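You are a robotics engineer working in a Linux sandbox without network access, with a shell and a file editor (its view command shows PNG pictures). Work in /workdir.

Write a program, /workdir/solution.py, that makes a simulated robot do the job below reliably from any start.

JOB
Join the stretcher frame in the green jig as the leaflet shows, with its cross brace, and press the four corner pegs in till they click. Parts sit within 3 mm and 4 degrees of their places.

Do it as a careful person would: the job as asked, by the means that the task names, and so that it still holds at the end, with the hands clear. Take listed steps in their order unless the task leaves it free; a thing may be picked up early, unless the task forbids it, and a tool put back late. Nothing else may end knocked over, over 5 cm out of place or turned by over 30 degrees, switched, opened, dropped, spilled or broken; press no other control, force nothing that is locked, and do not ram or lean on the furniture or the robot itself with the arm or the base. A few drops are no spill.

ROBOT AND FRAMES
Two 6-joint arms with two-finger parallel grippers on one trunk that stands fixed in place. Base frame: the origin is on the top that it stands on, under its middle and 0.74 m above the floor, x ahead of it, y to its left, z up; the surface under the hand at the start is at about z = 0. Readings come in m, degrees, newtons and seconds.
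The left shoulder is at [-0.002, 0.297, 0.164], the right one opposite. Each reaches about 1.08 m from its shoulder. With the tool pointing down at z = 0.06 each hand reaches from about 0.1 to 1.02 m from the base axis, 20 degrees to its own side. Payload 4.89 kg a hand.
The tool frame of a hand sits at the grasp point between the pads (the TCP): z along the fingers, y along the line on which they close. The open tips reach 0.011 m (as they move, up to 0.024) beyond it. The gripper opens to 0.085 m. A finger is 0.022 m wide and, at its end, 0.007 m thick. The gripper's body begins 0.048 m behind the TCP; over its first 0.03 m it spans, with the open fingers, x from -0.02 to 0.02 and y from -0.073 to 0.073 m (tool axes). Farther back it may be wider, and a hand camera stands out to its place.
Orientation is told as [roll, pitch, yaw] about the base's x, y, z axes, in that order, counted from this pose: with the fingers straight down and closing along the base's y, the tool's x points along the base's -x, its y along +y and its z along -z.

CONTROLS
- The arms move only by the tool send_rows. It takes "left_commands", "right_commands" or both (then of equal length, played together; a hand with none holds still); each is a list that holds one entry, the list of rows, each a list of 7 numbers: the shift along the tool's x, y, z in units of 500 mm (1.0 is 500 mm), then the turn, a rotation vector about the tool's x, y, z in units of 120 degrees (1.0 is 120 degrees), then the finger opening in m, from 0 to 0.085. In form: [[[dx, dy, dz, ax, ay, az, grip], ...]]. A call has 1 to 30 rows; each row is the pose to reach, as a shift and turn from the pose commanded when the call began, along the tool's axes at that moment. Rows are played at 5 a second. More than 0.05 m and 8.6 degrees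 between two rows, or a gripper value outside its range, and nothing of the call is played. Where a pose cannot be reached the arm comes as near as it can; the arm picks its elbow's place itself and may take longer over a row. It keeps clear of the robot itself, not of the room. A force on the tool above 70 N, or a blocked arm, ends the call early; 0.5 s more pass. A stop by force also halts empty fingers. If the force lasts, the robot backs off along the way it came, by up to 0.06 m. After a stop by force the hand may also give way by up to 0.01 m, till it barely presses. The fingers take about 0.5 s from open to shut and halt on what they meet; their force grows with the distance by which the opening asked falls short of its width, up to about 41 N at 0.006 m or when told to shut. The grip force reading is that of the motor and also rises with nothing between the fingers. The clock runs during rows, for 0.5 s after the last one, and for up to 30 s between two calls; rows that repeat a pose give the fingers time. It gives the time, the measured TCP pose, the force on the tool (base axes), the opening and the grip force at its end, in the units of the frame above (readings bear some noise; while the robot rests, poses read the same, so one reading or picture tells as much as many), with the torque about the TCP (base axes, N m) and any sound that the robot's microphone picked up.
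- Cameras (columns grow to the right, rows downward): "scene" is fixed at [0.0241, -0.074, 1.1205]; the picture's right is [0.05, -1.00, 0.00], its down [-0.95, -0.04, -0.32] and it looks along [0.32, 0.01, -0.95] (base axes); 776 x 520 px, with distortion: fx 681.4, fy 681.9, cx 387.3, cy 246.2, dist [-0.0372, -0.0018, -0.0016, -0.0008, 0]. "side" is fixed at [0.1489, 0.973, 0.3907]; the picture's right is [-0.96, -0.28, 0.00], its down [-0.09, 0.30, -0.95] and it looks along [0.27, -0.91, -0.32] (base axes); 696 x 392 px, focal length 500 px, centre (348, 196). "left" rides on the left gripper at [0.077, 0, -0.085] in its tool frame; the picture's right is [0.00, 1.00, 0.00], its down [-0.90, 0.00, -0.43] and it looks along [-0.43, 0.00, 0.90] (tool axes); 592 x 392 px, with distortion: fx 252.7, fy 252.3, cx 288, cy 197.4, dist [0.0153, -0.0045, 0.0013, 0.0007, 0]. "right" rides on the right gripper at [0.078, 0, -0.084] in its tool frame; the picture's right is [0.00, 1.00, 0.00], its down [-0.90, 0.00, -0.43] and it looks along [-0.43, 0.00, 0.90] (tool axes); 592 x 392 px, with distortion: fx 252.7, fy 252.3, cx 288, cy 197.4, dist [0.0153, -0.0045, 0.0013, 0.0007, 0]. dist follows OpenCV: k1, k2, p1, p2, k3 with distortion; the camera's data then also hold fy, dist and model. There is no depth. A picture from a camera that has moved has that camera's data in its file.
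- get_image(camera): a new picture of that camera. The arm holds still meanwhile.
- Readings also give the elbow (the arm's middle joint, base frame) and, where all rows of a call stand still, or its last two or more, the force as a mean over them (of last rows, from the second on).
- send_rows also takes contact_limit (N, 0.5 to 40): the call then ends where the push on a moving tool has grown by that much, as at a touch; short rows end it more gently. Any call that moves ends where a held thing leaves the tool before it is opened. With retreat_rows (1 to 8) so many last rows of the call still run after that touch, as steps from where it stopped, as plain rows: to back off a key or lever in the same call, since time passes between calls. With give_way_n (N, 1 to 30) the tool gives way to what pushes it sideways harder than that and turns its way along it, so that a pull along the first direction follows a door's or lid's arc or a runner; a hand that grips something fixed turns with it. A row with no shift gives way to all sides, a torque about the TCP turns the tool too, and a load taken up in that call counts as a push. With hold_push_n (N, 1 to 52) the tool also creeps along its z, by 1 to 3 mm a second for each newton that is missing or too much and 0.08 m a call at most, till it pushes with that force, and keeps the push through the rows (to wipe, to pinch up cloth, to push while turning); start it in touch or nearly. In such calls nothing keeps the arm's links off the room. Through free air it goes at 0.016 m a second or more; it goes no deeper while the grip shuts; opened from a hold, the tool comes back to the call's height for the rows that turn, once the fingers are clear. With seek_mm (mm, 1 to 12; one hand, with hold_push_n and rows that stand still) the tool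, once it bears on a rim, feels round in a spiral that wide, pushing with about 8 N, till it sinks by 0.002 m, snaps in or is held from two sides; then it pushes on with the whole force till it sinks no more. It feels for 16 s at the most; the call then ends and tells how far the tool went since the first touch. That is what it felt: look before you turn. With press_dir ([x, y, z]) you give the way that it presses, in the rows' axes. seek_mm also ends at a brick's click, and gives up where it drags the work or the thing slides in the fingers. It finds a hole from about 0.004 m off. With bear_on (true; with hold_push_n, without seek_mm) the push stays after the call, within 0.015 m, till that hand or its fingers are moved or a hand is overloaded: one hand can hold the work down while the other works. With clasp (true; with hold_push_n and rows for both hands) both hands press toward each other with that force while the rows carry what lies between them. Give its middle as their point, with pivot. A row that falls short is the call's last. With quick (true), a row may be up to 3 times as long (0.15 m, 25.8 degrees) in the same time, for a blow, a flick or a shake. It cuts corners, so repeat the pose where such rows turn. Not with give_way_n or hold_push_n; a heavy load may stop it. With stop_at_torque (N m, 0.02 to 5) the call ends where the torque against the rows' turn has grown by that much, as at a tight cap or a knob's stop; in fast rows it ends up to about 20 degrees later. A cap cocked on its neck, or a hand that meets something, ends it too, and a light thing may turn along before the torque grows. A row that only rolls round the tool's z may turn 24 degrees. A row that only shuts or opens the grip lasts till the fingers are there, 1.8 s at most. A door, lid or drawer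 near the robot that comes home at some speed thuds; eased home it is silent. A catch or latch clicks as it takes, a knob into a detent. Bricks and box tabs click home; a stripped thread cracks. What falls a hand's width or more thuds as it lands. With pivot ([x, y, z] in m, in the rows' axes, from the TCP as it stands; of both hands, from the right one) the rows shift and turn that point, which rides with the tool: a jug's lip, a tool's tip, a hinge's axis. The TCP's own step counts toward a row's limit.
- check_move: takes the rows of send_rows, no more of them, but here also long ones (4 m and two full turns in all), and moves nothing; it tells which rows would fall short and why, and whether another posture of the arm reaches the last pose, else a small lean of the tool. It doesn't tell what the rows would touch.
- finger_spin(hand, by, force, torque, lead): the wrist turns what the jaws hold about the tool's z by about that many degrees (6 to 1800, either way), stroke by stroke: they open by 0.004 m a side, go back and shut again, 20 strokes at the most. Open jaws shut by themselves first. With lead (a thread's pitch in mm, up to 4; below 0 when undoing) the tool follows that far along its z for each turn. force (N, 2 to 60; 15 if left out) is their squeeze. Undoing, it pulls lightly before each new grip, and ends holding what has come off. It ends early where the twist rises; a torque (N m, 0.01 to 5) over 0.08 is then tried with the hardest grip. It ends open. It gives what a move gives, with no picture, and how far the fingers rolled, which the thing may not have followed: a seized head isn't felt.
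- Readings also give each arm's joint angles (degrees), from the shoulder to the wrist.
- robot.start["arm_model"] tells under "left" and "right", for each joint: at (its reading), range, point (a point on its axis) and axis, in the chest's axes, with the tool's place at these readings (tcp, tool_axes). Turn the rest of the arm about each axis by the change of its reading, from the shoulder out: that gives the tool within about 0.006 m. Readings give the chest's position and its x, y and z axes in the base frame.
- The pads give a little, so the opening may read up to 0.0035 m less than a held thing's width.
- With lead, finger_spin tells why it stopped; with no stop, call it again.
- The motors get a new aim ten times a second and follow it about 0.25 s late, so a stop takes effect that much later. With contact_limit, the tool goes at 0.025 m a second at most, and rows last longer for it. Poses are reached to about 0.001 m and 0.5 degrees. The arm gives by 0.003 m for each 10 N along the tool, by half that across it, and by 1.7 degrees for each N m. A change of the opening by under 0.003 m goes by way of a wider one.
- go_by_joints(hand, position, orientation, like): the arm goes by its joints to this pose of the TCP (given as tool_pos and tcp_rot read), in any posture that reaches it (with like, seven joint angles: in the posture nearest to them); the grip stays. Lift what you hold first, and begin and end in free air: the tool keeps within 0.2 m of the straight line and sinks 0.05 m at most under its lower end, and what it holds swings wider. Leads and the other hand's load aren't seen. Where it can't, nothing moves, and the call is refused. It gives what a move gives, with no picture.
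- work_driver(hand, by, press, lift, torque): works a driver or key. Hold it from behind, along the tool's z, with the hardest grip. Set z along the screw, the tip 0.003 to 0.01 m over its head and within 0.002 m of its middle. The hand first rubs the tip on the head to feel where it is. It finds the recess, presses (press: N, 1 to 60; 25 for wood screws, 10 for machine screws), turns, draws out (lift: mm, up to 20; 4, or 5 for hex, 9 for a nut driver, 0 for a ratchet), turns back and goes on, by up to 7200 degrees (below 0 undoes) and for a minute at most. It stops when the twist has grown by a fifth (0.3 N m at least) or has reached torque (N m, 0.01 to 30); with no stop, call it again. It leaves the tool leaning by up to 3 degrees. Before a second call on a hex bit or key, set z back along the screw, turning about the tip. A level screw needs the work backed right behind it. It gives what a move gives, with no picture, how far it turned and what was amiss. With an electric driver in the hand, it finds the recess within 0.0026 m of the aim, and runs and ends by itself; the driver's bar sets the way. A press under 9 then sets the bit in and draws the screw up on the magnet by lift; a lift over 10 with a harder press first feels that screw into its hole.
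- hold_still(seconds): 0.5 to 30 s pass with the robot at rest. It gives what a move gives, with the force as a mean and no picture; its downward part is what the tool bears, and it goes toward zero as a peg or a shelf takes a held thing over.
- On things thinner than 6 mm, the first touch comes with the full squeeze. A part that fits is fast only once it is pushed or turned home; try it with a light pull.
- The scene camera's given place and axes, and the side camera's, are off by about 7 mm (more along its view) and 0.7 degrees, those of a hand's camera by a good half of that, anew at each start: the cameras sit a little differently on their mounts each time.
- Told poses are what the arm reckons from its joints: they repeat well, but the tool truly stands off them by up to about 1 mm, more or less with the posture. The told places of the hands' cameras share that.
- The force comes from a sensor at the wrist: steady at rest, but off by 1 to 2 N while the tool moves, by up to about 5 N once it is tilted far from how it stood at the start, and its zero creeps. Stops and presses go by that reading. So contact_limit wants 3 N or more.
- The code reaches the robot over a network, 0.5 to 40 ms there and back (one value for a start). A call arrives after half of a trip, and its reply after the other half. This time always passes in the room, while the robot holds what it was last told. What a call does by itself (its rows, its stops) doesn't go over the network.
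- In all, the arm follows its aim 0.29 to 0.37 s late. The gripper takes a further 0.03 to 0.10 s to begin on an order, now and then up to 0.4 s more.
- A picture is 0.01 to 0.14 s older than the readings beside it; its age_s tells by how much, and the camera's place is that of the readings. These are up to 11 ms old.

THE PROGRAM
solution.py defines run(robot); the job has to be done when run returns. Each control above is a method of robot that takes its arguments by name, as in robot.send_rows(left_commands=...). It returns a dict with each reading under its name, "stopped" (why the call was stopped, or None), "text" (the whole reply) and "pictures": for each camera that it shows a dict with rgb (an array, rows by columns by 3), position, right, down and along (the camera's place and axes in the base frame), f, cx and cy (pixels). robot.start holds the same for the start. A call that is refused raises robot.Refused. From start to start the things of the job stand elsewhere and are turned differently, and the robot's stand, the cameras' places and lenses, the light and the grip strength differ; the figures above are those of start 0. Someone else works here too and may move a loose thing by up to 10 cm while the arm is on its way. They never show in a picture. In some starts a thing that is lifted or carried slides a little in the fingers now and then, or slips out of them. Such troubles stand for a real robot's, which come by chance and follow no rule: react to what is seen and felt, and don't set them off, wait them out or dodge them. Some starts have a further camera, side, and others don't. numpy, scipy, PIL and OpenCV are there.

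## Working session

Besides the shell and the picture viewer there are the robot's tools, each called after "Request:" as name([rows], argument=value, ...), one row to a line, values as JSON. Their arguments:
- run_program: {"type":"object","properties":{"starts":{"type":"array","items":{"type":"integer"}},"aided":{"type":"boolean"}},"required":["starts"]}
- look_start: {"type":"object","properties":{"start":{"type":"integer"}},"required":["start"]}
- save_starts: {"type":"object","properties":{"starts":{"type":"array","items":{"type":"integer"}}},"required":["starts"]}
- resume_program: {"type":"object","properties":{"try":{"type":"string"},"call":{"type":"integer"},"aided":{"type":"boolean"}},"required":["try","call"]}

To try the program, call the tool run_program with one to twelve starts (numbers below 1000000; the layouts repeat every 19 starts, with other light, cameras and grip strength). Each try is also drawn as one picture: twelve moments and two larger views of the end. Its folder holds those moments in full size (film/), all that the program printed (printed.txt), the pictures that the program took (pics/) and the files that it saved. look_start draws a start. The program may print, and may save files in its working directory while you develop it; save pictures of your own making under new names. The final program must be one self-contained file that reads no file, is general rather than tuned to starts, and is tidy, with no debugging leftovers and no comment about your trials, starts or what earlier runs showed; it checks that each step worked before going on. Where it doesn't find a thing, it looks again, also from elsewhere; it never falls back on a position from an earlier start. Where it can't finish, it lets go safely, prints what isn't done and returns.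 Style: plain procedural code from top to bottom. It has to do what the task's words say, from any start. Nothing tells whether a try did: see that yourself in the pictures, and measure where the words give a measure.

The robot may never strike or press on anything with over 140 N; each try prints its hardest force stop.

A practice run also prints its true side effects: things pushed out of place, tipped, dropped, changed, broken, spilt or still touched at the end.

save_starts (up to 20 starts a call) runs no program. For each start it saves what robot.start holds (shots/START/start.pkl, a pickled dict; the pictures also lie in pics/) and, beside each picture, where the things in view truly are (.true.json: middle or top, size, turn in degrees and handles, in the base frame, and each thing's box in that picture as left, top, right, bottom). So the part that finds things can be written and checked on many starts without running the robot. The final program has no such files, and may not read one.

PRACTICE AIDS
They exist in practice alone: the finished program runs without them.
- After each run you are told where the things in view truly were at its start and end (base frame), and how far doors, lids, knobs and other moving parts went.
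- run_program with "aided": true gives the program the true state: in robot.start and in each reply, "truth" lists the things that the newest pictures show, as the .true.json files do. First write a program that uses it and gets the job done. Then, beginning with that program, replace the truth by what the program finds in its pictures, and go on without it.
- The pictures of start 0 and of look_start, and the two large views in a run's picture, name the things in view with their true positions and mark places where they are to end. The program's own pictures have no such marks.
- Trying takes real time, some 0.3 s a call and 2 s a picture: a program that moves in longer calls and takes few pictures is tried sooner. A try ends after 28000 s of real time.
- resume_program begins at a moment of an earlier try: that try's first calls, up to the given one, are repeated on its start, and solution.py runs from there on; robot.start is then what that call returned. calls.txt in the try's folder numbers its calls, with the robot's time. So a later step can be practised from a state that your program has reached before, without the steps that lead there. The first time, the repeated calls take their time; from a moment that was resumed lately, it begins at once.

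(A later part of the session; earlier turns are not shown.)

```bash
cd /workdir; cat src/p6*.py src/p7*.py
```

```text
# ---------------------------------------------------------------- choosing grasps
# A grasp is the tool's pose in the part's frame, the width between the pads, and a cost.

def pad_pose(width, pitch, lowest, corner=0.0):
    """The tool coming down z, pitched about its closing line, with its lowest corner at a height."""
    slant = np.sin(np.radians(pitch))
    rise = 0.011 * abs(slant) - corner * abs(slant)
    return (shift(z=lowest + rise) @ turn("y", pitch) @ shift(x=-corner * np.sign(slant))
            @ DOWN @ shift(z=-fingertip_reach(width)))


def bar_grasps(shape):
    half_length, half_width, half_height = shape.bounds[1]
    offsets = (-0.05, -0.035, 0.035, 0.05, -0.075, 0.075) if shape is LONG_BAR else (-0.012, -0.03, -0.052, 0.012, 0.03, 0.052)
    grasps = []
    for roll, offset, pitch, depth in product((0, 90, 180, 270), offsets, (0, -15, 15, -30, 30), (0.0145, 0.0085)):
        top, width = (half_width, 2 * half_height) if roll % 180 else (half_height, 2 * half_width)
        tool = turn("x", roll) @ shift(x=offset) @ pad_pose(width, pitch, top - depth)
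        x, _, z = apply(inverse(tool), (LAP * (shape is LONG_BAR) - half_length, 0, 0)) - (0.077, 0, -0.085)
        end_out_of_sight = x > 0.17 * z
        cost = abs(offset) * 10 + abs(pitch) / 25 + 1.5 * (depth < 0.012) + 3 * end_out_of_sight
        grasps.append(Record(pose=tool, width=width, cost=cost))
    return grasps


def peg_grasps():
    head, shaft = 2 * HEAD_RADIUS, 2 * SHAFT_RADIUS
    grasps = [Record(pose=pad_pose(head, pitch, 0.002, abs(pitch) / 6000), width=head, cost=abs(pitch) / 15)
              for pitch in (0, -10, 10, -20, 20, -30, 30)]
    grasps += [Record(pose=pad_pose(head, pitch, -0.0048), width=head, cost=4.0) for pitch in (-55, 55)]
    grasps += [Record(pose=turn("y", 180) @ pad_pose(shaft, pitch, 0.004, abs(pitch) / 6000), width=shaft, cost=abs(pitch) / 15)
               for pitch in (0, -15, 15, -30, 30)]
    for side, (slope, pitch, offset, cost) in product((-1, 1), ((0, 0, 0.0145, 0), (0, 7, 0.0145, 1.5), (PEG_SLOPE, 0, 0.0155, 4))):
        tool = turn("y", side * (90 - slope)) @ shift(x=side * offset) @ pad_pose(shaft, side * pitch, -0.0058)
        grasps.append(Record(pose=tool, width=shaft, cost=cost))
    for side, slope, offset in product((-1, 1), (0, PEG_SLOPE), (-0.002, 0.0055, 0.013)):
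        tool = turn("y", side * (90 - slope)) @ shift(x=-side * offset) @ pad_pose(head, 0, -0.0055)
        grasps.append(Record(pose=tool, width=head, cost=1.0 + slope / 20))
    return grasps


MEETING_GAP, MEETING_COST = 0.09, 7.0
GRASPS = {shape.name: peg_grasps() if shape is PEG else bar_grasps(shape) for shape, _ in PART_COUNTS}


def same_poses(shape, place):
    """The poses in which the shape fills the same space."""
    return place @ np.array([turn("z", angle) for angle in range(0, 360, 15 if shape is PEG else 180)])


def gripper_points(opening):
    boxes = gripper_boxes(opening)
    fingers = boxes[:, 1, 2] > -0.001
    return np.concatenate([surface_points(boxes[fingers], 0.007), surface_points(boxes[~fingers], 0.018),
                           surface_points(WRIST_AND_CAMERA, 0.018)])


def finger_room(tools, opening, things):
    """For each pose of the tool, how far the gripper stays from the table and the things."""
    return distance_to_things(apply(tools, gripper_points(opening)), things).min(axis=-1)


def raised(tool, height):
    """The tool drawn up by a height, square to its closing line so that the fingers pass the part."""
    way = unit(UP - tool[..., 2:3, 1] * tool[..., :3, 1])
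    lifted = np.array(tool)
    lifted[..., :3, 3] += way * (height / np.maximum(way[..., 2], 0.5))[..., None]
    return lifted


def over(tool):
    """The pose above a grasp from which the tool can travel."""
    return raised(tool, np.maximum(TRAVEL_HEIGHT + 0.04 - tool[..., 2, 3], 0.04))


def access_costs(world, hand, shape, grasp, tools, things):
    """For each pose of the tool, the cost of coming down to it with that grasp, and the opening for it."""
    costs, openings = np.full(len(tools), np.inf), np.zeros(len(tools))
    chosen = np.flatnonzero((tools[:, 2, 2] < -0.55) & ~np.isnan(postures_for(hand, tools)).any(axis=1))
    if not len(chosen):
        return costs, openings
    ways = np.array([tools[chosen], raised(tools[chosen], np.full(len(chosen), 0.02)), over(tools[chosen])])
    postures, load = postures_for(hand, ways), thing(shape, inverse(grasp.pose))
    rooms = [spare_room(world, hand, postures, aside, load, opening=grasp.width + 0.014).reshape(3, -1).min(axis=0)
             for aside in (RESTING, FOLDED)]
    room = np.maximum(*rooms)
    base = (1.5 * (rooms[0] < 0.002) + 12 * (room < 0.002) + 40 * np.maximum(0.025 - room, 0) + 3 * (1 + tools[chosen, 2, 2])
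            + 0.002 * np.abs(postures[:len(chosen), 5]) + 3 * np.maximum(-MIRROR[hand][1, 1] * tools[chosen, 1, 3], 0))
    fine = room > -0.008
    for refused in world.refused[hand]:
        fine &= np.abs(postures[:len(chosen)] - refused).max(axis=1) > 10
    for play_each_side, penalty in ((0.007, 0), (0.003, 1.5)) if fine.any() else ():
        opening = grasp.width + 2 * play_each_side
        clear = finger_room(ways[:2, fine], opening, things).min(axis=0)
        cost = np.where(clear > 0.001, base[fine] + penalty + 400 * np.maximum(0.003 - clear, 0), np.inf)
        better = cost < costs[chosen[fine]]
        costs[chosen[fine][better]], openings[chosen[fine][better]] = cost[better], opening
    return costs, openings


def best_access(world, hand, shape, grasp, places, things):
    """The cheapest way to hold a part with that grasp at one of the places, or None."""
    poses = np.concatenate([same_poses(shape, place) for place in places])
    costs, openings = access_costs(world, hand, shape, grasp, poses @ grasp.pose, things)
    best = costs.argmin()
    if np.isinf(costs[best]):
        return None
    return Record(hand=hand, grasp=grasp, pose=poses[best], opening=openings[best], cost=costs[best] + grasp.cost,
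                  place=best * len(places) // len(poses))


def accesses(world, hand, shape, places, things):
    options = [best_access(world, hand, shape, grasp, places, things) for grasp in GRASPS[shape.name]]
    return sorted((option for option in options if option), key=lambda option: option.cost)


def gripper_thing(tool, opening):
    return thing(make_shape("gripper", np.concatenate([gripper_boxes(opening), WRIST_AND_CAMERA]), []), tool)


def plan_meeting(world, giver, shape, held, takings):
    """Where the giver should hold the part out, and how the other hand should take it; or None."""
    taker, generator, best = OTHER[giver], np.random.default_rng(0), None
    blocker = [gripper_thing(shift(z=1) @ held.pose @ shift(z=-back), held.width + 0.012) for back in (0, 0.03)]
    pairs = []
    for taking in takings:
        grasps = same_poses(shape, np.eye(4))[::3 if shape is PEG else 1] @ taking.grasp.pose
        ways = shift(z=1) @ np.array([grasps @ shift(z=-back) for back in (0, 0.03, 0.06)])
        clear = finger_room(ways, taking.grasp.width + 0.014, blocker).min(axis=0)
        pairs += [(taking.cost + 60 * max(0.02 - room, 0), taking.grasp, grasp)
                  for room, grasp in zip(clear, grasps) if room > 0.004]
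    count = 5000
    poses = np.tile(np.eye(4), (count, 1, 1))
    poses[:, :3, :3] = Rotation.from_quat(generator.normal(size=(count, 4))).as_matrix()
    poses[:, :3, 3] = generator.uniform((-0.17, -0.25, 0.12), (0.05, 0.25, 0.3), (count, 3)) + world.board.pose[:3, 3]
    for cost, grasp, taken in sorted(pairs, key=lambda pair: pair[0])[:10]:
        postures = [postures_for(hand, poses @ tool @ shift(z=-back))
                    for hand, tool in ((giver, held.pose), (taker, taken)) for back in (0, MEETING_GAP)]
        fine = np.flatnonzero(((np.array(postures) > JOINT_LOW) & (np.array(postures) < JOINT_HIGH)).all(axis=(0, 2)))[:200]
        if not len(fine):
            continue
        gives, takes = [each[fine] for each in postures[:2]], [each[fine] for each in postures[2:]]
        room = np.min([spare_room(world, giver, each, takes[0], thing(shape, inverse(held.pose)), True) for each in gives]
                      + [spare_room(world, taker, each, gives[0], thing(shape, inverse(taken)), True) for each in takes], axis=0)
        lowest = np.min([arm_spheres(hand, each, 0.05)[0][:, 20:, 2].min(axis=1)
                         for hand, group in ((giver, gives), (taker, takes)) for each in group], axis=0)
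        effort = np.abs(gives[0] - RESTING).sum(axis=1) + np.abs(takes[0] - RESTING).sum(axis=1)
        total = cost + 60 * np.maximum(0.03 - room, 0) + 0.003 * effort + 6 * poses[fine, 2, 3]
        total[(room < 0.003) | (lowest < TRAVEL_HEIGHT + 0.045)] = np.inf
        if total.min() < (best.cost if best else np.inf):
            best = Record(cost=total.min(), pose=poses[fine[total.argmin()]], taken=taken, width=grasp.width)
    return best


def plan_pick(world, part, places):
    """How to pick the part up: best so that it can go straight to a place, else by way of the other hand.

    Failing both, any grasp will do to put it down elsewhere. None if there is no grasp at all.
    The more tries have failed, the more freely another grasp is chosen.
    """
    things = known_things(world, part)
    picks = [pick for hand in HANDS for pick in accesses(world, hand, part.shape, [part.pose], things)]
    for pick, chance in zip(picks, np.random.default_rng(part.tries).random(len(picks))):
        pick.cost += chance * (part.tries - 1) * 2
    picks.sort(key=lambda pick: pick.cost)
    placings = {hand: accesses(world, hand, part.shape, places, things) if places and picks else [] for hand in HANDS}
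    direct = [(pick.cost + placing.cost, pick) for pick in picks for placing in placings[pick.hand]
              if placing.grasp is pick.grasp]
    cost, best = min(direct, key=lambda option: option[0], default=(np.inf, picks[0] if picks else None))
    for pick in picks[:12]:
        if pick.cost + MEETING_COST < cost and plan_meeting(world, pick.hand, part.shape, pick.grasp, placings[OTHER[pick.hand]]):
            return pick
    return best


def plan_press(world, points, pitches, things):
    """The hand, and the pose of its tool, to press with closed fingers on one of the points, best on the first."""
    options = []
    for hand, (rank, point), pitch in product(HANDS, enumerate(points), pitches):
        press = Record(pose=pad_pose(0.0, pitch, 0.0), width=0.0)
        tools = same_poses(PEG, shift(*point)) @ press.pose
        effort = np.nan_to_num(np.abs(postures_for(hand, tools) - posture(world, hand)).sum(axis=1) / 150)
        costs = access_costs(world, hand, PEG, press, tools, things)[0] + effort + abs(pitch) / 6 + 2 * rank
        options.append((costs.min(), hand, tools[costs.argmin()]))
    cost, hand, tool = min(options, key=lambda option: option[0])
    if np.isinf(cost):
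        raise Setback("no hand can press there")
    return hand, tool


def plan_drag(world, part, things):
    """A short level shift to where the part can be gripped or has more room, and the spots at which to press on it."""
    points, middle = apply(part.pose, part.shape.surface), part.pose[:3, 3]
    ways = np.array([radial(angle) * distance for angle in range(0, 360, 15) for distance in (0.02, 0.035, 0.05, 0.08)])
    blocked = np.min([distance_to_things(points + 0.003 * UP + share * ways[:, None], things)
                      for share in (0.2, 0.4, 0.7, 1)], axis=(0, 2)) < 0
    spine = apply(part.pose, np.outer(np.array([0, -0.3, 0.3, -0.6, 0.6]) * part.shape.bounds[1, 0], (1, 0, 0)))
    round_it = np.concatenate([spine + radial(angle) * radius for angle in range(0, 360, 30) for radius in (0.02, 0.028, 0.036)])
    room = (distance_to_things(round_it - 0.003 * UP + ways[:, None], things) > 0.001).mean(axis=1)
    from_room = distance_to_room(world, points + ways[:, None]).min(axis=1).clip(max=0.08)
    worth = room + 4 * from_room - 0.7 * length(middle + ways - world.jig.pose[:3, 3]) - 0.5 * length(ways) - 9 * blocked
    worth += np.random.default_rng(part.tries).normal(0, 0.003 * part.tries, len(ways))
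    ways = ways[np.argsort(-worth)[:np.clip(np.sum(~blocked), 1, 24)]]
    way = next((way for way in ways for hand in HANDS
                if accesses(world, hand, part.shape, [shift(*way) @ part.pose], things)), ways[0])
    spots = np.array([(*spot, points[length(points[:, :2] - spot) < 0.014, 2].max()) for spot in spine[:, :2]])
    return way, spots[:1] + 0.005 * (part.pose[:3, 2] * (1, 1, 0) - unit(way)) if part.shape is PEG else spots


# ---------------------------------------------------------------- picking up, passing on, putting down
# The pose of a held part is relative to the tool.

TOUCH = 5.0
PADS = shift(z=0.017)
SLIDES = np.array([shift(x / 1000, 0, z / 1000) @ PADS @ turn("y", angle) @ inverse(PADS)
                   for x, z, angle in product(range(-30, 31, 3), range(-9, 13, 3), range(-30, 31, 3))])
BAR_IN_HAND = np.array([0.002, 0.0003, 0.001, 0.003, 0.015, 0.003])
PEG_IN_HAND = np.array([0.001, 0.0003, 0.0006, 0.003, 0.012, 0.003])


def move_freely(world, hand, goal):
    """A slow straight move on which nothing should be touched."""
    if move_straight(world, hand, goal, step=0.02, contact_limit=TOUCH):
        raise Setback("the %s hand was stopped: %s" % (hand, world.readings["stopped"]))


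def is_gripping(world, hand, width):
    return -0.004 < finger_gap(world, hand) - width < 0.003


def grip(world, hand, part, width):
    """Shuts the fingers on the part, or opens them again if it is not between them."""
    opening = world.opening[hand]
    set_opening(world, hand, 0)
    if not is_gripping(world, hand, width):
        dbg("grip gap", finger_gap(world, hand), width)
        set_opening(world, hand, opening)
        raise Setback("the fingers did not get the %s" % part.shape.name)
    world.held[hand] = Record(shape=part.shape, pose=inverse(tool_pose(world, hand)) @ part.pose, width=width,
                              tries=part.tries, failures=0)


def let_go(world, hand, opening):
    """Opens the fingers, and returns the part with the pose in which it was left."""
    held, world.held[hand] = world.held[hand], None
    part = thing(held.shape, tool_pose(world, hand) @ held.pose)
    part.tries = held.tries
    set_opening(world, hand, opening)
    return part


def grasp_of(held):
    return Record(pose=inverse(held.pose), width=held.width, cost=0.0)


def squared(place):
    """A held part's pose, centred between the pads and flat against them."""
    axis = place[:3, np.abs(place[1, :3]).argmax()]
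    rotation = Rotation.align_vectors([(0, 1, 0)], [axis * np.sign(axis[1])])[0].as_matrix()
    return pose(place[:3, 3] * (1, 0, 1), rotation @ place[:3, :3])


def fit_in_hand(view, held):
    """Fits the part from where it sat and from where it may have slid to. Returns the best share and pose."""
    shape, slid, fits = held.shape.close_up, view.pose @ SLIDES @ squared(held.pose), []
    for guess in [view.pose @ squared(held.pose), *slid[np.argsort(-rough_scores([view], shape, slid))[:4]]]:
        part, pads = thing(shape, guess), Record(pose=view.pose @ PADS)
        adjust([view], [part], [], [([pads, part], PEG_IN_HAND if shape is PEG else BAR_IN_HAND)], (6, 4, 3, 2, 2))
        share, count = agreement([view], part, [])
        head_start = 0 if fits else 0.12 if shape is PEG else 0.05
        fits.append((share * count / (count + 3) + head_start, inverse(view.pose) @ part.pose))
    dbg("held", view.number, np.round([f[0] for f in fits], 2), count, tw(max(fits, key=lambda fit: fit[0])[1] @ inverse(held.pose), PADS))
    return max(fits, key=lambda fit: fit[0])


def measure_held(world, hand):
    """Finds how the part sits between the fingers, and returns a picture from where the tool stands.

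    Edges behind the part can mimic a slide, so one counts only if it shows from a little aside too.
    """
    held, start = world.held[hand], tool_pose(world, hand)
    asides = start @ np.array([shift(x, y, -0.03) for x, y in product((-0.012, 0.012), repeat=2)])
    asides = asides[np.argsort(-spare_room(world, hand, postures_for(hand, asides), meeting=True))]
    views, places = [], [squared(held.pose)]
    for aside in asides:
        views.append(take_view(world, hand, close=True))
        if not is_gripping(world, hand, held.width):
            raise Setback("the %s has slipped" % held.shape.name)
        share, place = fit_in_hand(views[-1], held)
        changes = [apart(inverse(place) @ PADS, inverse(other) @ PADS) for other in places]
        if share > (0.6 if len(views) == 1 else 0.5) and any(distance < 0.0025 and angle < 3 for distance, angle in changes):
            held.pose = place
            if len(views) > 1:
                move_freely(world, hand, start)
            return views[0]
        places.append(place)
        move_freely(world, hand, aside if len(views) < len(asides) else start)
    raise Setback("the %s cannot be made out between the fingers" % held.shape.name)


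def rise(world, hand):
    """Draws the tool up to where it can travel."""
    if move_straight(world, hand, over(tool_pose(world, hand)), step=0.015):
        raise Setback("the %s hand was stopped: %s" % (hand, world.readings["stopped"]))


def rise_both(world):
    for hand in HANDS:
        if tool_pose(world, hand)[2, 3] < TRAVEL_HEIGHT + 0.035:
            rise(world, hand)


def drag_clear(world, part):
    """Presses on a part that cannot be gripped where it lies, and draws it to where it has more room."""
    things = known_things(world, part)
    way, spots = plan_drag(world, part, things)
    hand, tool = plan_press(world, spots, (0, -12, 12, -30, 30, -45, 45), things)
    dbg("drag", part.shape.name, part.pose[:3, 3], way, hand, tool[:3, 3], tool[:3, 2].round(2))
    world.opening[hand] = 0.0
    travel(world, hand, over(tool), [tool, shift(*way) @ tool])
    if move_straight(world, hand, shift(z=-0.011) @ tool, step=0.02, contact_limit=TOUCH):
        touching = tool_pose(world, hand)
        play(world, hand, [touching] * 4 + poses_between(touching, shift(*way) @ touching, 0.005),
             hold_push_n=5, press_dir=(-touching[2, :3]).tolist())
        dbg("dragged", tw(inverse(touching) @ tool_pose(world, hand)), world.readings[hand + "_ft_force"])
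        part.pose = shift(*way) @ part.pose
    rise(world, hand)


def pick_up(world, part, pick):
    hand, grasp, part.pose = pick.hand, pick.grasp.pose, pick.pose
    dbg("pick", part.shape.name, part.pose[:3, 3], part.pose[2, :3].round(2), "fit %.2f" % part.fit, hand, "cost %.1f" % pick.cost, pick.opening)
    world.opening[hand] = pick.opening
    travel(world, hand, over(part.pose @ grasp), [part.pose @ grasp])
    before = part.pose  # dbg(
    share, count = refit([take_view(world, hand)], part, known_things(world, part), lying_spread(part) * 0.1, (4, 3, 2))
    dbg("hover %.2f" % share, count, tw(inverse(before) @ part.pose))
    if share < 0.45 and count > 12:
        raise Setback("the %s is no longer where it was" % part.shape.name)
    move_exactly(world, hand, over(part.pose @ grasp))
    move_freely(world, hand, part.pose @ grasp)
    grip(world, hand, part, pick.grasp.width)
    world.loose = [other for other in world.loose if other is not part]
    rise(world, hand)


def hand_over(world, giver, meeting):
    """The other hand takes the part with a grasp in which it can be joined."""
    taker, held, back = OTHER[giver], world.held[giver], shift(z=-MEETING_GAP)
    giving = meeting.pose @ inverse(held.pose)
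    dbg("meet", meeting.pose[:3, 3], postures_for(giver, giving).round(), postures_for(taker, meeting.pose @ meeting.taken).round())
    travel(world, giver, giving @ back, [giving])
    world.opening[taker] = meeting.width + 0.014
    go_to_posture(world, taker, postures_for(taker, meeting.pose @ meeting.taken @ back)[0])
    try:
        move_freely(world, giver, giving)
        measure_held(world, giver)
        part = thing(held.shape, tool_pose(world, giver) @ held.pose)
        part.tries, fingers = held.tries, gripper_thing(tool_pose(world, giver), held.width)
        for gap in (0.03, 0.0):
            before = part.pose  # dbg(
            share, count = refit([take_view(world, taker, close=True)], part, [fingers], ANY_WAY * 0.12, (6, 4, 3, 2))
            dbg("taker sees %.2f" % share, count, tw(inverse(before) @ part.pose))
            if share < 0.35 and count > 20:
                raise Setback("the other hand does not see the %s" % part.shape.name)
            move_freely(world, taker, part.pose @ meeting.taken @ shift(z=-gap))
        grip(world, taker, part, meeting.width)
        dbg("forces", world.readings["left_ft_force"], world.readings["right_ft_force"])
        let_go(world, giver, held.width + 0.012)
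    finally:
        for hand in sorted(HANDS, key=lambda hand: world.held[hand] is not None):
            move_straight(world, hand, tool_pose(world, hand) @ back, step=0.015)
    go_to_posture(world, giver, RESTING)


def free_places(world, shape, stance):
    """Poses in which the shape would rest, turned like the stance, with room round it."""
    corners = apply(stance, shape.surface)
    footprint = surface_points([box(*(np.abs(corners[:, :2]).max(axis=0) + 0.012), 0)], 0.016)
    spots = np.array([world.board.pose @ shift(x, y, z) @ turn("z", angle) for x, y, z, angle in
                      product(np.arange(-0.1, 0.21, 0.05), np.arange(-0.5, 0.56, 0.05), (0, -BOARD_HEIGHT), range(0, 360, 45))])
    points = apply(spots, footprint)
    free = (on_the_table(world, points) & (np.abs(distance_to_things(points, known_things(world))) < 0.002)
            & (distance_to_things(points + 0.012 * UP, known_things(world)) > 0.011)).all(axis=1)
    spots = spots[free][np.argsort(length(spots[free][:, :3, 3] - world.jig.pose[:3, 3]), kind="stable")[:60]]
    return spots @ shift(z=-corners[:, 2].min()) @ stance


def put_down(world, hand):
    """Lays the held part on a free spot, the right way up if the grasp allows."""
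    held = world.held[hand]
    as_held = pose(rotation=(DOWN @ held.pose)[:3, :3])
    for stance in [turn("x", roll) for roll in (0, 90, 180, 270)] + [as_held]:
        places = free_places(world, held.shape, stance)[::3 if held.shape is PEG else 1]
        access = len(places) and best_access(world, hand, held.shape, grasp_of(held), places, known_things(world))
        if access:
            tool = access.pose @ access.grasp.pose
            dbg("put down at", access.pose[:3, 3], access.pose[2, :3])
            travel(world, hand, over(tool), [tool])
            move_straight(world, hand, shift(z=-0.003) @ tool, step=0.02, contact_limit=3)
            world.loose.append(let_go(world, hand, access.opening))
            return rise(world, hand)
    raise Setback("there is no place to put the %s down" % held.shape.name)


def recover(world):
    """After a setback: notes what has left the fingers and brings the hands up."""
    world.readings = world.robot.hold_still(seconds=1.0)
    for hand in HANDS:
        if world.held[hand] and not is_gripping(world, hand, world.held[hand].width):
            part = let_go(world, hand, world.held[hand].width + 0.012)
            world.lost.append(part)
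            world.frame_in_doubt = bool(world.joined)
            print("The %s has left the fingers." % part.shape.name)
    rise_both(world)
```

```bash
cd /workdir; cat src/p8*.py; cat build.py ed.py
```

```text
# ---------------------------------------------------------------- joining the frame

MOST_IDLE_STEPS, MOST_FAILURES, HOVER, PEG_STANDING = 40, 3, 0.022, 0.0085
SEATS = {LONG_BAR.name: [shift(0, y * (CORNER_Y + 0.0001), BAR_HEIGHT / 2) for y in (-1, 1)],
         BRACE.name: [shift(0, 0, BAR_HEIGHT / 2) @ turn("z", 90)],
         SHORT_BAR.name: [shift(x * CORNER_X, 0, BAR_HEIGHT / 2) @ turn("z", 90) for x in (-1, 1)],
         PEG.name: [shift(x * CORNER_X, y * CORNER_Y, BAR_HEIGHT) for x, y in product((-1, 1), repeat=2)]}
JOINTS = {LONG_BAR.name: (-CORNER_X - 0.0002, 0, CORNER_X + 0.0002), SHORT_BAR.name: (-CORNER_Y, CORNER_Y)}
FRAME_FROM_CLOSE = np.array([0.004, 0.004, 0.0006, 0.003, 0.003, 0.02])
IN_ITS_SEAT = np.array([0.0006, 0.0006, FIXED, FIXED, FIXED, 0.005])
BAR_NUDGES = ((0, 0), (0.7, 0), (-0.7, 0), (0, 0.7), (0, -0.7), (1, 1), (-1, -1), (1, -1), (-1, 1))
PEG_FORCES = (14, 19, 26)
PEG_NUDGES = ((0, 0), (1.2, 0), (-1.2, 0), (0, 1), (0, -1), (2.4, 0), (-2.4, 0))


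def free_seats(world, shape):
    """The seats for that shape, relative to the jig, in which no part sits yet."""
    return [seat for seat in SEATS[shape.name] if not any(part.seat is seat for part in world.joined)]


def next_shape(world):
    return next((shape for shape, _ in PART_COUNTS if free_seats(world, shape)), None)


def is_seated(world, part, seat, may_stand=0.0):
    """Whether the part is in the seat, or at most by may_stand above it."""
    error = to_twist(nearest_turn(inverse(world.jig.pose @ seat) @ part.pose, np.eye(4)))
    error[2] -= np.clip(error[2], 0, may_stand)
    if part.shape is PEG:
        return length(error[:3]) < 0.0025 and part.pose[2, 2] > 0.985
    return length(error[:3]) < 0.0025 and np.degrees(length(error[3:] * (0.5, 1, 1))) < 2.5


def landing(frame, shape, seat):
    """The seat's pose, moved to suit the bars that are there. The frame is the jig and the joined parts."""
    if shape is LONG_BAR:
        return frame[0].pose @ seat
    back = inverse(frame[0].pose @ seat)
    joints = np.array([apply(back @ bar.pose, (x, 0, 0)) for bar in frame for x in JOINTS.get(bar.shape.name, ())])
    ends = [joints[length(joints[:, :2] - (x, 0)) < 0.01].mean(axis=0)
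            for x in ((0,) if shape is PEG else (-CORNER_Y, CORNER_Y))]
    skew = np.degrees((ends[-1][1] - ends[0][1]) / (2 * CORNER_Y))
    return frame[0].pose @ seat @ shift(*np.mean(ends, axis=0)[:2]) @ turn("z", skew)


def follow_the_jig(world):
    """Brings the pose of the jig, with all that is in it, up to date. Returns two close views of it."""
    frame, wider = [world.jig, *world.joined], []
    for _ in range(3):
        views = look_from_two_sides(world, patch(world.jig.pose, 0.125, 0.1), 0.19)
        adjust(views, frame, frame + world.loose, [(frame, ON_ITS_FACE * 0.3)], (6, 4, 3, 2))
        dbg("jig", views[0].number, world.jig.pose[:3, 3], "%.1f" % heading(world.jig.pose), np.round(agreement(views, world.jig, frame + world.loose), 2))
        if agreement(views, world.jig, frame + world.loose)[0] > 0.5:
            return views
        wider += [*views, look_at(world, patch(world.jig.pose, 0.25, 0.25), 0.35, views), take_view(world, "scene")]
        moved = nearest_turn(find_jig(wider).pose, world.jig.pose) @ inverse(world.jig.pose)
        for item in frame:
            item.pose = moved @ item.pose
        adjust(wider, [world.jig], frame, [(frame, ON_ITS_FACE)], (14, 9, 6, 4, 3, 2))
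    raise Setback("the jig cannot be made out")


def tool_for(world, hand, place):
    """The tool's pose that brings the held part to the place, provided that there is room for it."""
    held = world.held[hand]
    tool = place @ inverse(held.pose)
    release = shift(z=PEG_STANDING * (held.shape is PEG)) @ tool
    if np.isinf(access_costs(world, hand, held.shape, grasp_of(held), release[None], known_things(world))[0][0]):
        raise Setback("the %s has slid in the fingers" % held.shape.name)
    return tool


def aim(world, hand, seat, spin):
    """Hovers over the seat till part and frame line up in one picture. Returns the tool's pose for the seat."""
    held = world.held[hand]
    for _ in range(4):
        view = measure_held(world, hand)
        frame = [thing(item.shape, item.pose) for item in (world.jig, *world.joined)]
        others = [*frame, *world.loose, thing(held.shape, view.pose @ held.pose)]
        adjust([view], frame, others, [(frame, FRAME_FROM_CLOSE)], (6, 4, 3, 2))
        dbg("frame", tw(inverse(world.jig.pose) @ frame[0].pose), np.round([agreement([view], item, others) for item in frame], 2).tolist())
        matches = np.array([agreement([view], item, others) for item in frame])
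        if matches[:, 0] @ matches[:, 1] < 0.5 * matches[:, 1].sum() or apart(frame[0].pose, world.jig.pose)[0] > 0.003:
            world.frame_in_doubt = True
            raise Setback("the jig is not where it was")
        if held.shape is PEG:
            adjust([view], frame[1:], others, [([bar], IN_ITS_SEAT) for bar in frame if bar.shape is SHORT_BAR], (3, 2))
        tool = tool_for(world, hand, landing(frame, held.shape, seat) @ spin)
        distance, angle = apart(view.pose, shift(z=HOVER) @ tool)
        dbg("correction", tw(inverse(view.pose) @ shift(z=HOVER) @ tool))
        move_exactly(world, hand, shift(z=HOVER) @ tool)
        if distance < 0.003 and angle < 1.5:
            return tool
    raise Setback("the %s does not line up" % held.shape.name)


def lower(world, hand, tool, force):
    """Lowers the tool to the pose, or till it meets that force. Returns how far above the pose it ends."""
    move_straight(world, hand, shift(z=-0.002) @ tool, step=0.003, contact_limit=force)
    dbg("lowered", ((tool_pose(world, hand) - tool)[:3, 3] * 1000).round(1), world.readings[hand + "_ft_force"], world.readings[hand + "_moment"], str(world.readings["stopped"])[:18], world.readings.get("heard"))
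    if world.held[hand] and not is_gripping(world, hand, world.held[hand].width):
        raise Setback("the %s has slipped" % world.held[hand].shape.name)
    return tool_pose(world, hand)[2, 3] - tool[2, 3]


def set_in(world, hand, seat, spin):
    """Lowers the held part into its seat, trying a little to each side where it meets a rim."""
    held = world.held[hand]
    for ahead, aside in PEG_NUDGES if held.shape is PEG else BAR_NUDGES:
        measure_held(world, hand)
        move_freely(world, hand, shift(z=HOVER) @ tool_for(world, hand, world.jig.pose @ seat @ spin))
        tool = aim(world, hand, seat, spin)
        tool = pose((ahead * np.cross(UP, tool[:3, 1]) + aside * tool[:3, 1]) / 1000) @ tool
        move_exactly(world, hand, shift(z=HOVER - 0.003) @ tool)
        force, may_stand = (8, 0.0105) if held.shape is PEG else (TOUCH, 0.0035)
        if lower(world, hand, tool, force) < may_stand:
            return
        rise(world, hand)
    world.frame_in_doubt, held.failures = True, MOST_FAILURES
    raise Setback("the %s does not go into its seat" % held.shape.name)


def press_home(world, part):
    """Presses on the part with closed fingers. Tells whether it clicks or is felt to be all the way down."""
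    is_peg = part.shape is PEG
    top = (0, 0, HEAD_HEIGHT) if is_peg else (0.03 * (part.shape is LONG_BAR), 0, BAR_HEIGHT / 2)
    hand, tool = plan_press(world, apply(part.pose, [top]), (0, -12, 12), known_things(world, part))
    world.opening[hand] = 0.0
    travel(world, hand, over(tool), [tool])
    move_exactly(world, hand, shift(z=0.016 if is_peg else HOVER) @ tool)
    for force in PEG_FORCES if is_peg else (TOUCH,):
        world.heard = ""
        height = lower(world, hand, shift(z=-0.008) @ tool, force) - 0.008
        part.clicked = is_peg and (part.clicked or "snap" in world.heard)
        is_down = -0.003 < height < (0.0005 if is_peg else 0.0016)
        if part.clicked or (is_down and force != PEG_FORCES[0]):
            break
        move_straight(world, hand, shift(z=height + 0.006) @ tool)
    rise(world, hand)
    return part.clicked or is_down


def add_to_frame(world, part, seat):
    """Notes that the part sits in that seat, and presses it home."""
    place = landing([world.jig, *world.joined], part.shape, seat)
    part.pose, part.seat = nearest_turn(place, part.pose), seat
    part.clicked, part.home = part.shape is PEG and "snap" in world.heard, False
    world.loose = [other for other in world.loose if other is not part]
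    world.joined.append(part)
    world.frame_in_doubt = True
    rise_both(world)
    part.home = press_home(world, part)


def join_held(world, hand, seat, access):
    spin = pose(rotation=(inverse(world.jig.pose @ seat) @ access.pose)[:3, :3])
    tool, world.heard = world.jig.pose @ seat @ spin @ access.grasp.pose, ""
    dbg("place", hand, seat[:3, 3], "cost %.1f" % access.cost, access.opening, postures_for(hand, tool).round())
    travel(world, hand, over(tool), [tool])
    set_in(world, hand, seat, spin)
    add_to_frame(world, let_go(world, hand, access.opening), seat)


def is_pinned(world, part):
    """Whether a peg has clicked home at the part."""
    return any(peg.clicked and box_distance(apply(inverse(part.pose), peg.pose[:3, 3]), part.shape.bounds[None]) < 0.005
               for peg in world.joined)


def check_frame(world):
    """Measures the joined parts from two sides. One that is not in its seat counts as loose again."""
    for hand in HANDS:
        if world.held[hand]:
            go_to_posture(world, hand, RESTING)
    views, frame = follow_the_jig(world), [world.jig, *world.joined]
    adjust(views, frame, frame + world.loose, [([view], POSE_SPREAD * 2) for view in views], (3, 2))
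    for part in world.joined[::-1]:
        trial, others = thing(part.shape, part.pose), known_things(world, part)
        share, count = refit(views, trial, others, ANY_WAY * 0.2, (6, 4, 3, 2))
        seat = world.jig.pose @ part.seat  # dbg(
        dbg("check", views[0].number, part.shape.name, "%.2f" % share, count, tw(inverse(seat) @ nearest_turn(trial.pose, seat)))
        if not (is_pinned(world, part) or part.home and share > 0.45 and is_seated(world, trial, part.seat)):
            world.joined, part.pose = [other for other in world.joined if other is not part], trial.pose
            world.loose.append(part)
            print("A %s is not in its seat." % part.shape.name)
        elif part.shape is not PEG:
            refit(views, part, others, IN_ITS_SEAT * (3, 3, 1, 1, 1, 3), (3, 2))
    world.frame_in_doubt = False


def lies_in_the_jig(world, part):
    points = apply(inverse(world.jig.pose) @ part.pose, part.shape.surface)
    return box_distance(points, box(0.13, 0.105, (0, 0.1))[None]).min() < 0


def fetch_part(world, shape, seats, places):
    """Picks up a part of that shape, or first one that lies in the jig in the way."""
    wanted = [part for part in world.loose if part.shape is shape or lies_in_the_jig(world, part)]
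    if not wanted:
        return search_everywhere(world, shape)
    part = look_closely(world, min(wanted, key=lambda part: part.tries - 100 * lies_in_the_jig(world, part)
                                   + length(part.pose[:3, 3] - world.jig.pose[:3, 3])))
    if part is None:
        return None
    for seat in seats:
        if part.shape is shape and is_seated(world, part, seat, 0.011 * (shape is PEG)) and part.tries % 4 in (1, 2):
            world.heard = ""
            return add_to_frame(world, part, seat)
    due_to_drag = part.tries % 4 == 0 and not lies_in_the_jig(world, part)
    pick = None if due_to_drag else plan_pick(world, part, places if part.shape is shape else [])
    return pick_up(world, part, pick) if pick else drag_clear(world, part)


def take_next_step(world, shape):
    """Fetches a part of that shape, or brings the one that is held nearer to being joined."""
    seats = free_seats(world, shape)
    places = [world.jig.pose @ seat @ shift(z=PEG_STANDING * (shape is PEG)) for seat in seats]
    hand = next((hand for hand in HANDS if world.held[hand]), None)
    if hand is None and world.lost:
        return search_for_lost(world)
    if hand is None:
        return fetch_part(world, shape, seats, places)
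    held = world.held[hand]
    held.failures += 1
    if held.shape is not shape or held.failures > MOST_FAILURES:
        return put_down(world, hand)
    measure_held(world, hand)
    access = best_access(world, hand, shape, grasp_of(held), places, known_things(world))
    if access:
        return join_held(world, hand, seats[access.place], access)
    takings = accesses(world, OTHER[hand], shape, places, known_things(world))
    meeting = plan_meeting(world, hand, shape, grasp_of(held), takings)
    return hand_over(world, hand, meeting) if meeting else put_down(world, hand)


def withdraw(world):
    """Lays down what is still held, and takes both hands away from the work."""
    for hand in HANDS * 2:
        try:
            rise_both(world)
            if world.held[hand]:
                put_down(world, hand)
            if apart(tool_pose(world, hand), arm_links(hand, RESTING)[0][0])[0] > 0.02:
                go_to_posture(world, hand, RESTING)
        except (Setback, world.robot.Refused) as trouble:
            print("While withdrawing: %s." % trouble)


def run(robot):
    world = Record(robot=robot, readings=robot.start, opening=dict.fromkeys(HANDS, WIDE_OPEN),
                   held=dict.fromkeys(HANDS), heard="", joined=[], loose=[], lost=[], room_margin=0.035,
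                   refused={hand: [] for hand in HANDS}, calibration=[], surveyed=False, frame_in_doubt=False)
    world.mounts = {camera: told_mount(world, camera) for camera in (*HANDS, "scene")}
    restore(world)  # dbg(
    troubled, most_joined, idle_steps = False, 0, 0
    while idle_steps < MOST_IDLE_STEPS:
        idle_steps = 0 if len(world.joined) > most_joined else idle_steps + 1
        most_joined = max(most_joined, len(world.joined))
        checkpoint(world)  # dbg(
        try:
            if troubled:
                recover(world)
            troubled = False
            if not world.calibration:
                world.calibration = learn_the_room(world)
            elif not world.surveyed:
                survey(world, world.calibration, 0.3)
                world.surveyed = True
            elif world.frame_in_doubt:
                check_frame(world)
            elif next_shape(world):
                take_next_step(world, next_shape(world))
            else:
                break
        except (Setback, robot.Refused, ValueError) as trouble:
            print("Setback: %s." % trouble)
            dbg(_tb.format_exc() if not isinstance(trouble, Setback) else "")
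            troubled = True
    withdraw(world)
    for shape, count in PART_COUNTS:
        if free_seats(world, shape):
            print("Not done: %d of %d %ss not joined." % (len(free_seats(world, shape)), count, shape.name))
    if not next_shape(world):
        print("The frame is joined, and its four pegs are pressed home.")"""build.py [final | RUNDIR checkpoint]"""
import sys,glob,pickle,base64,re
src=''.join(open(f).read() for f in sorted(glob.glob('/workdir/src/p*.py')))
if sys.argv[1:]==['final']:
    out=[]; dedent=None
    for l in src.split('\n'):
        if dedent is not None:
            out.append(l[4:]); dedent=None; continue
        if 'dbg(' in l:
            continue
        out.append(l)
    src='\n'.join(out).rstrip()+'\n'
else:
    src+=open('/workdir/dbg_common.py').read()
    if len(sys.argv)>2:
        ck=pickle.load(open('/workdir/runs/%s/log2.pkl'%sys.argv[1],'rb'))[1][int(sys.argv[2])]
        src+='_RESUME=%r\n'%base64.b64encode(pickle.dumps(ck['state']))
        print('t',ck['t'])
        for l in open('/workdir/runs/%s/calls.txt'%sys.argv[1]):
            if any(abs(float(x)-ck['t'])<0.06 for x in re.findall(r'\d+\.\d+',l)[:2]): print(l.rstrip()[:150])
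open('/workdir/solution.py','w').write(src); compile(src,'s','exec'); print(len(src.split('\n')),'lines')
def sub(p,a,b):
    import glob
    p=glob.glob('/workdir/src/'+p+'*.py')[0] if len(p)==2 else '/workdir/'+p
    s=open(p).read(); assert s.count(a)==1,(p,s.count(a),a); open(p,'w').write(s.replace(a,b))
def func(p,name,new):
    import glob,re
    p=glob.glob('/workdir/src/'+p+'*.py')[0]; s=open(p).read()
    i=s.index('def %s('%name); m=re.search(r'\n\n\n|\Z',s[i:]); j=i+m.start()
    new=new.strip('\n')
    open(p,'w').write(s[:i]+new+s[j:] if new else s[:i]+s[j+3:])
```

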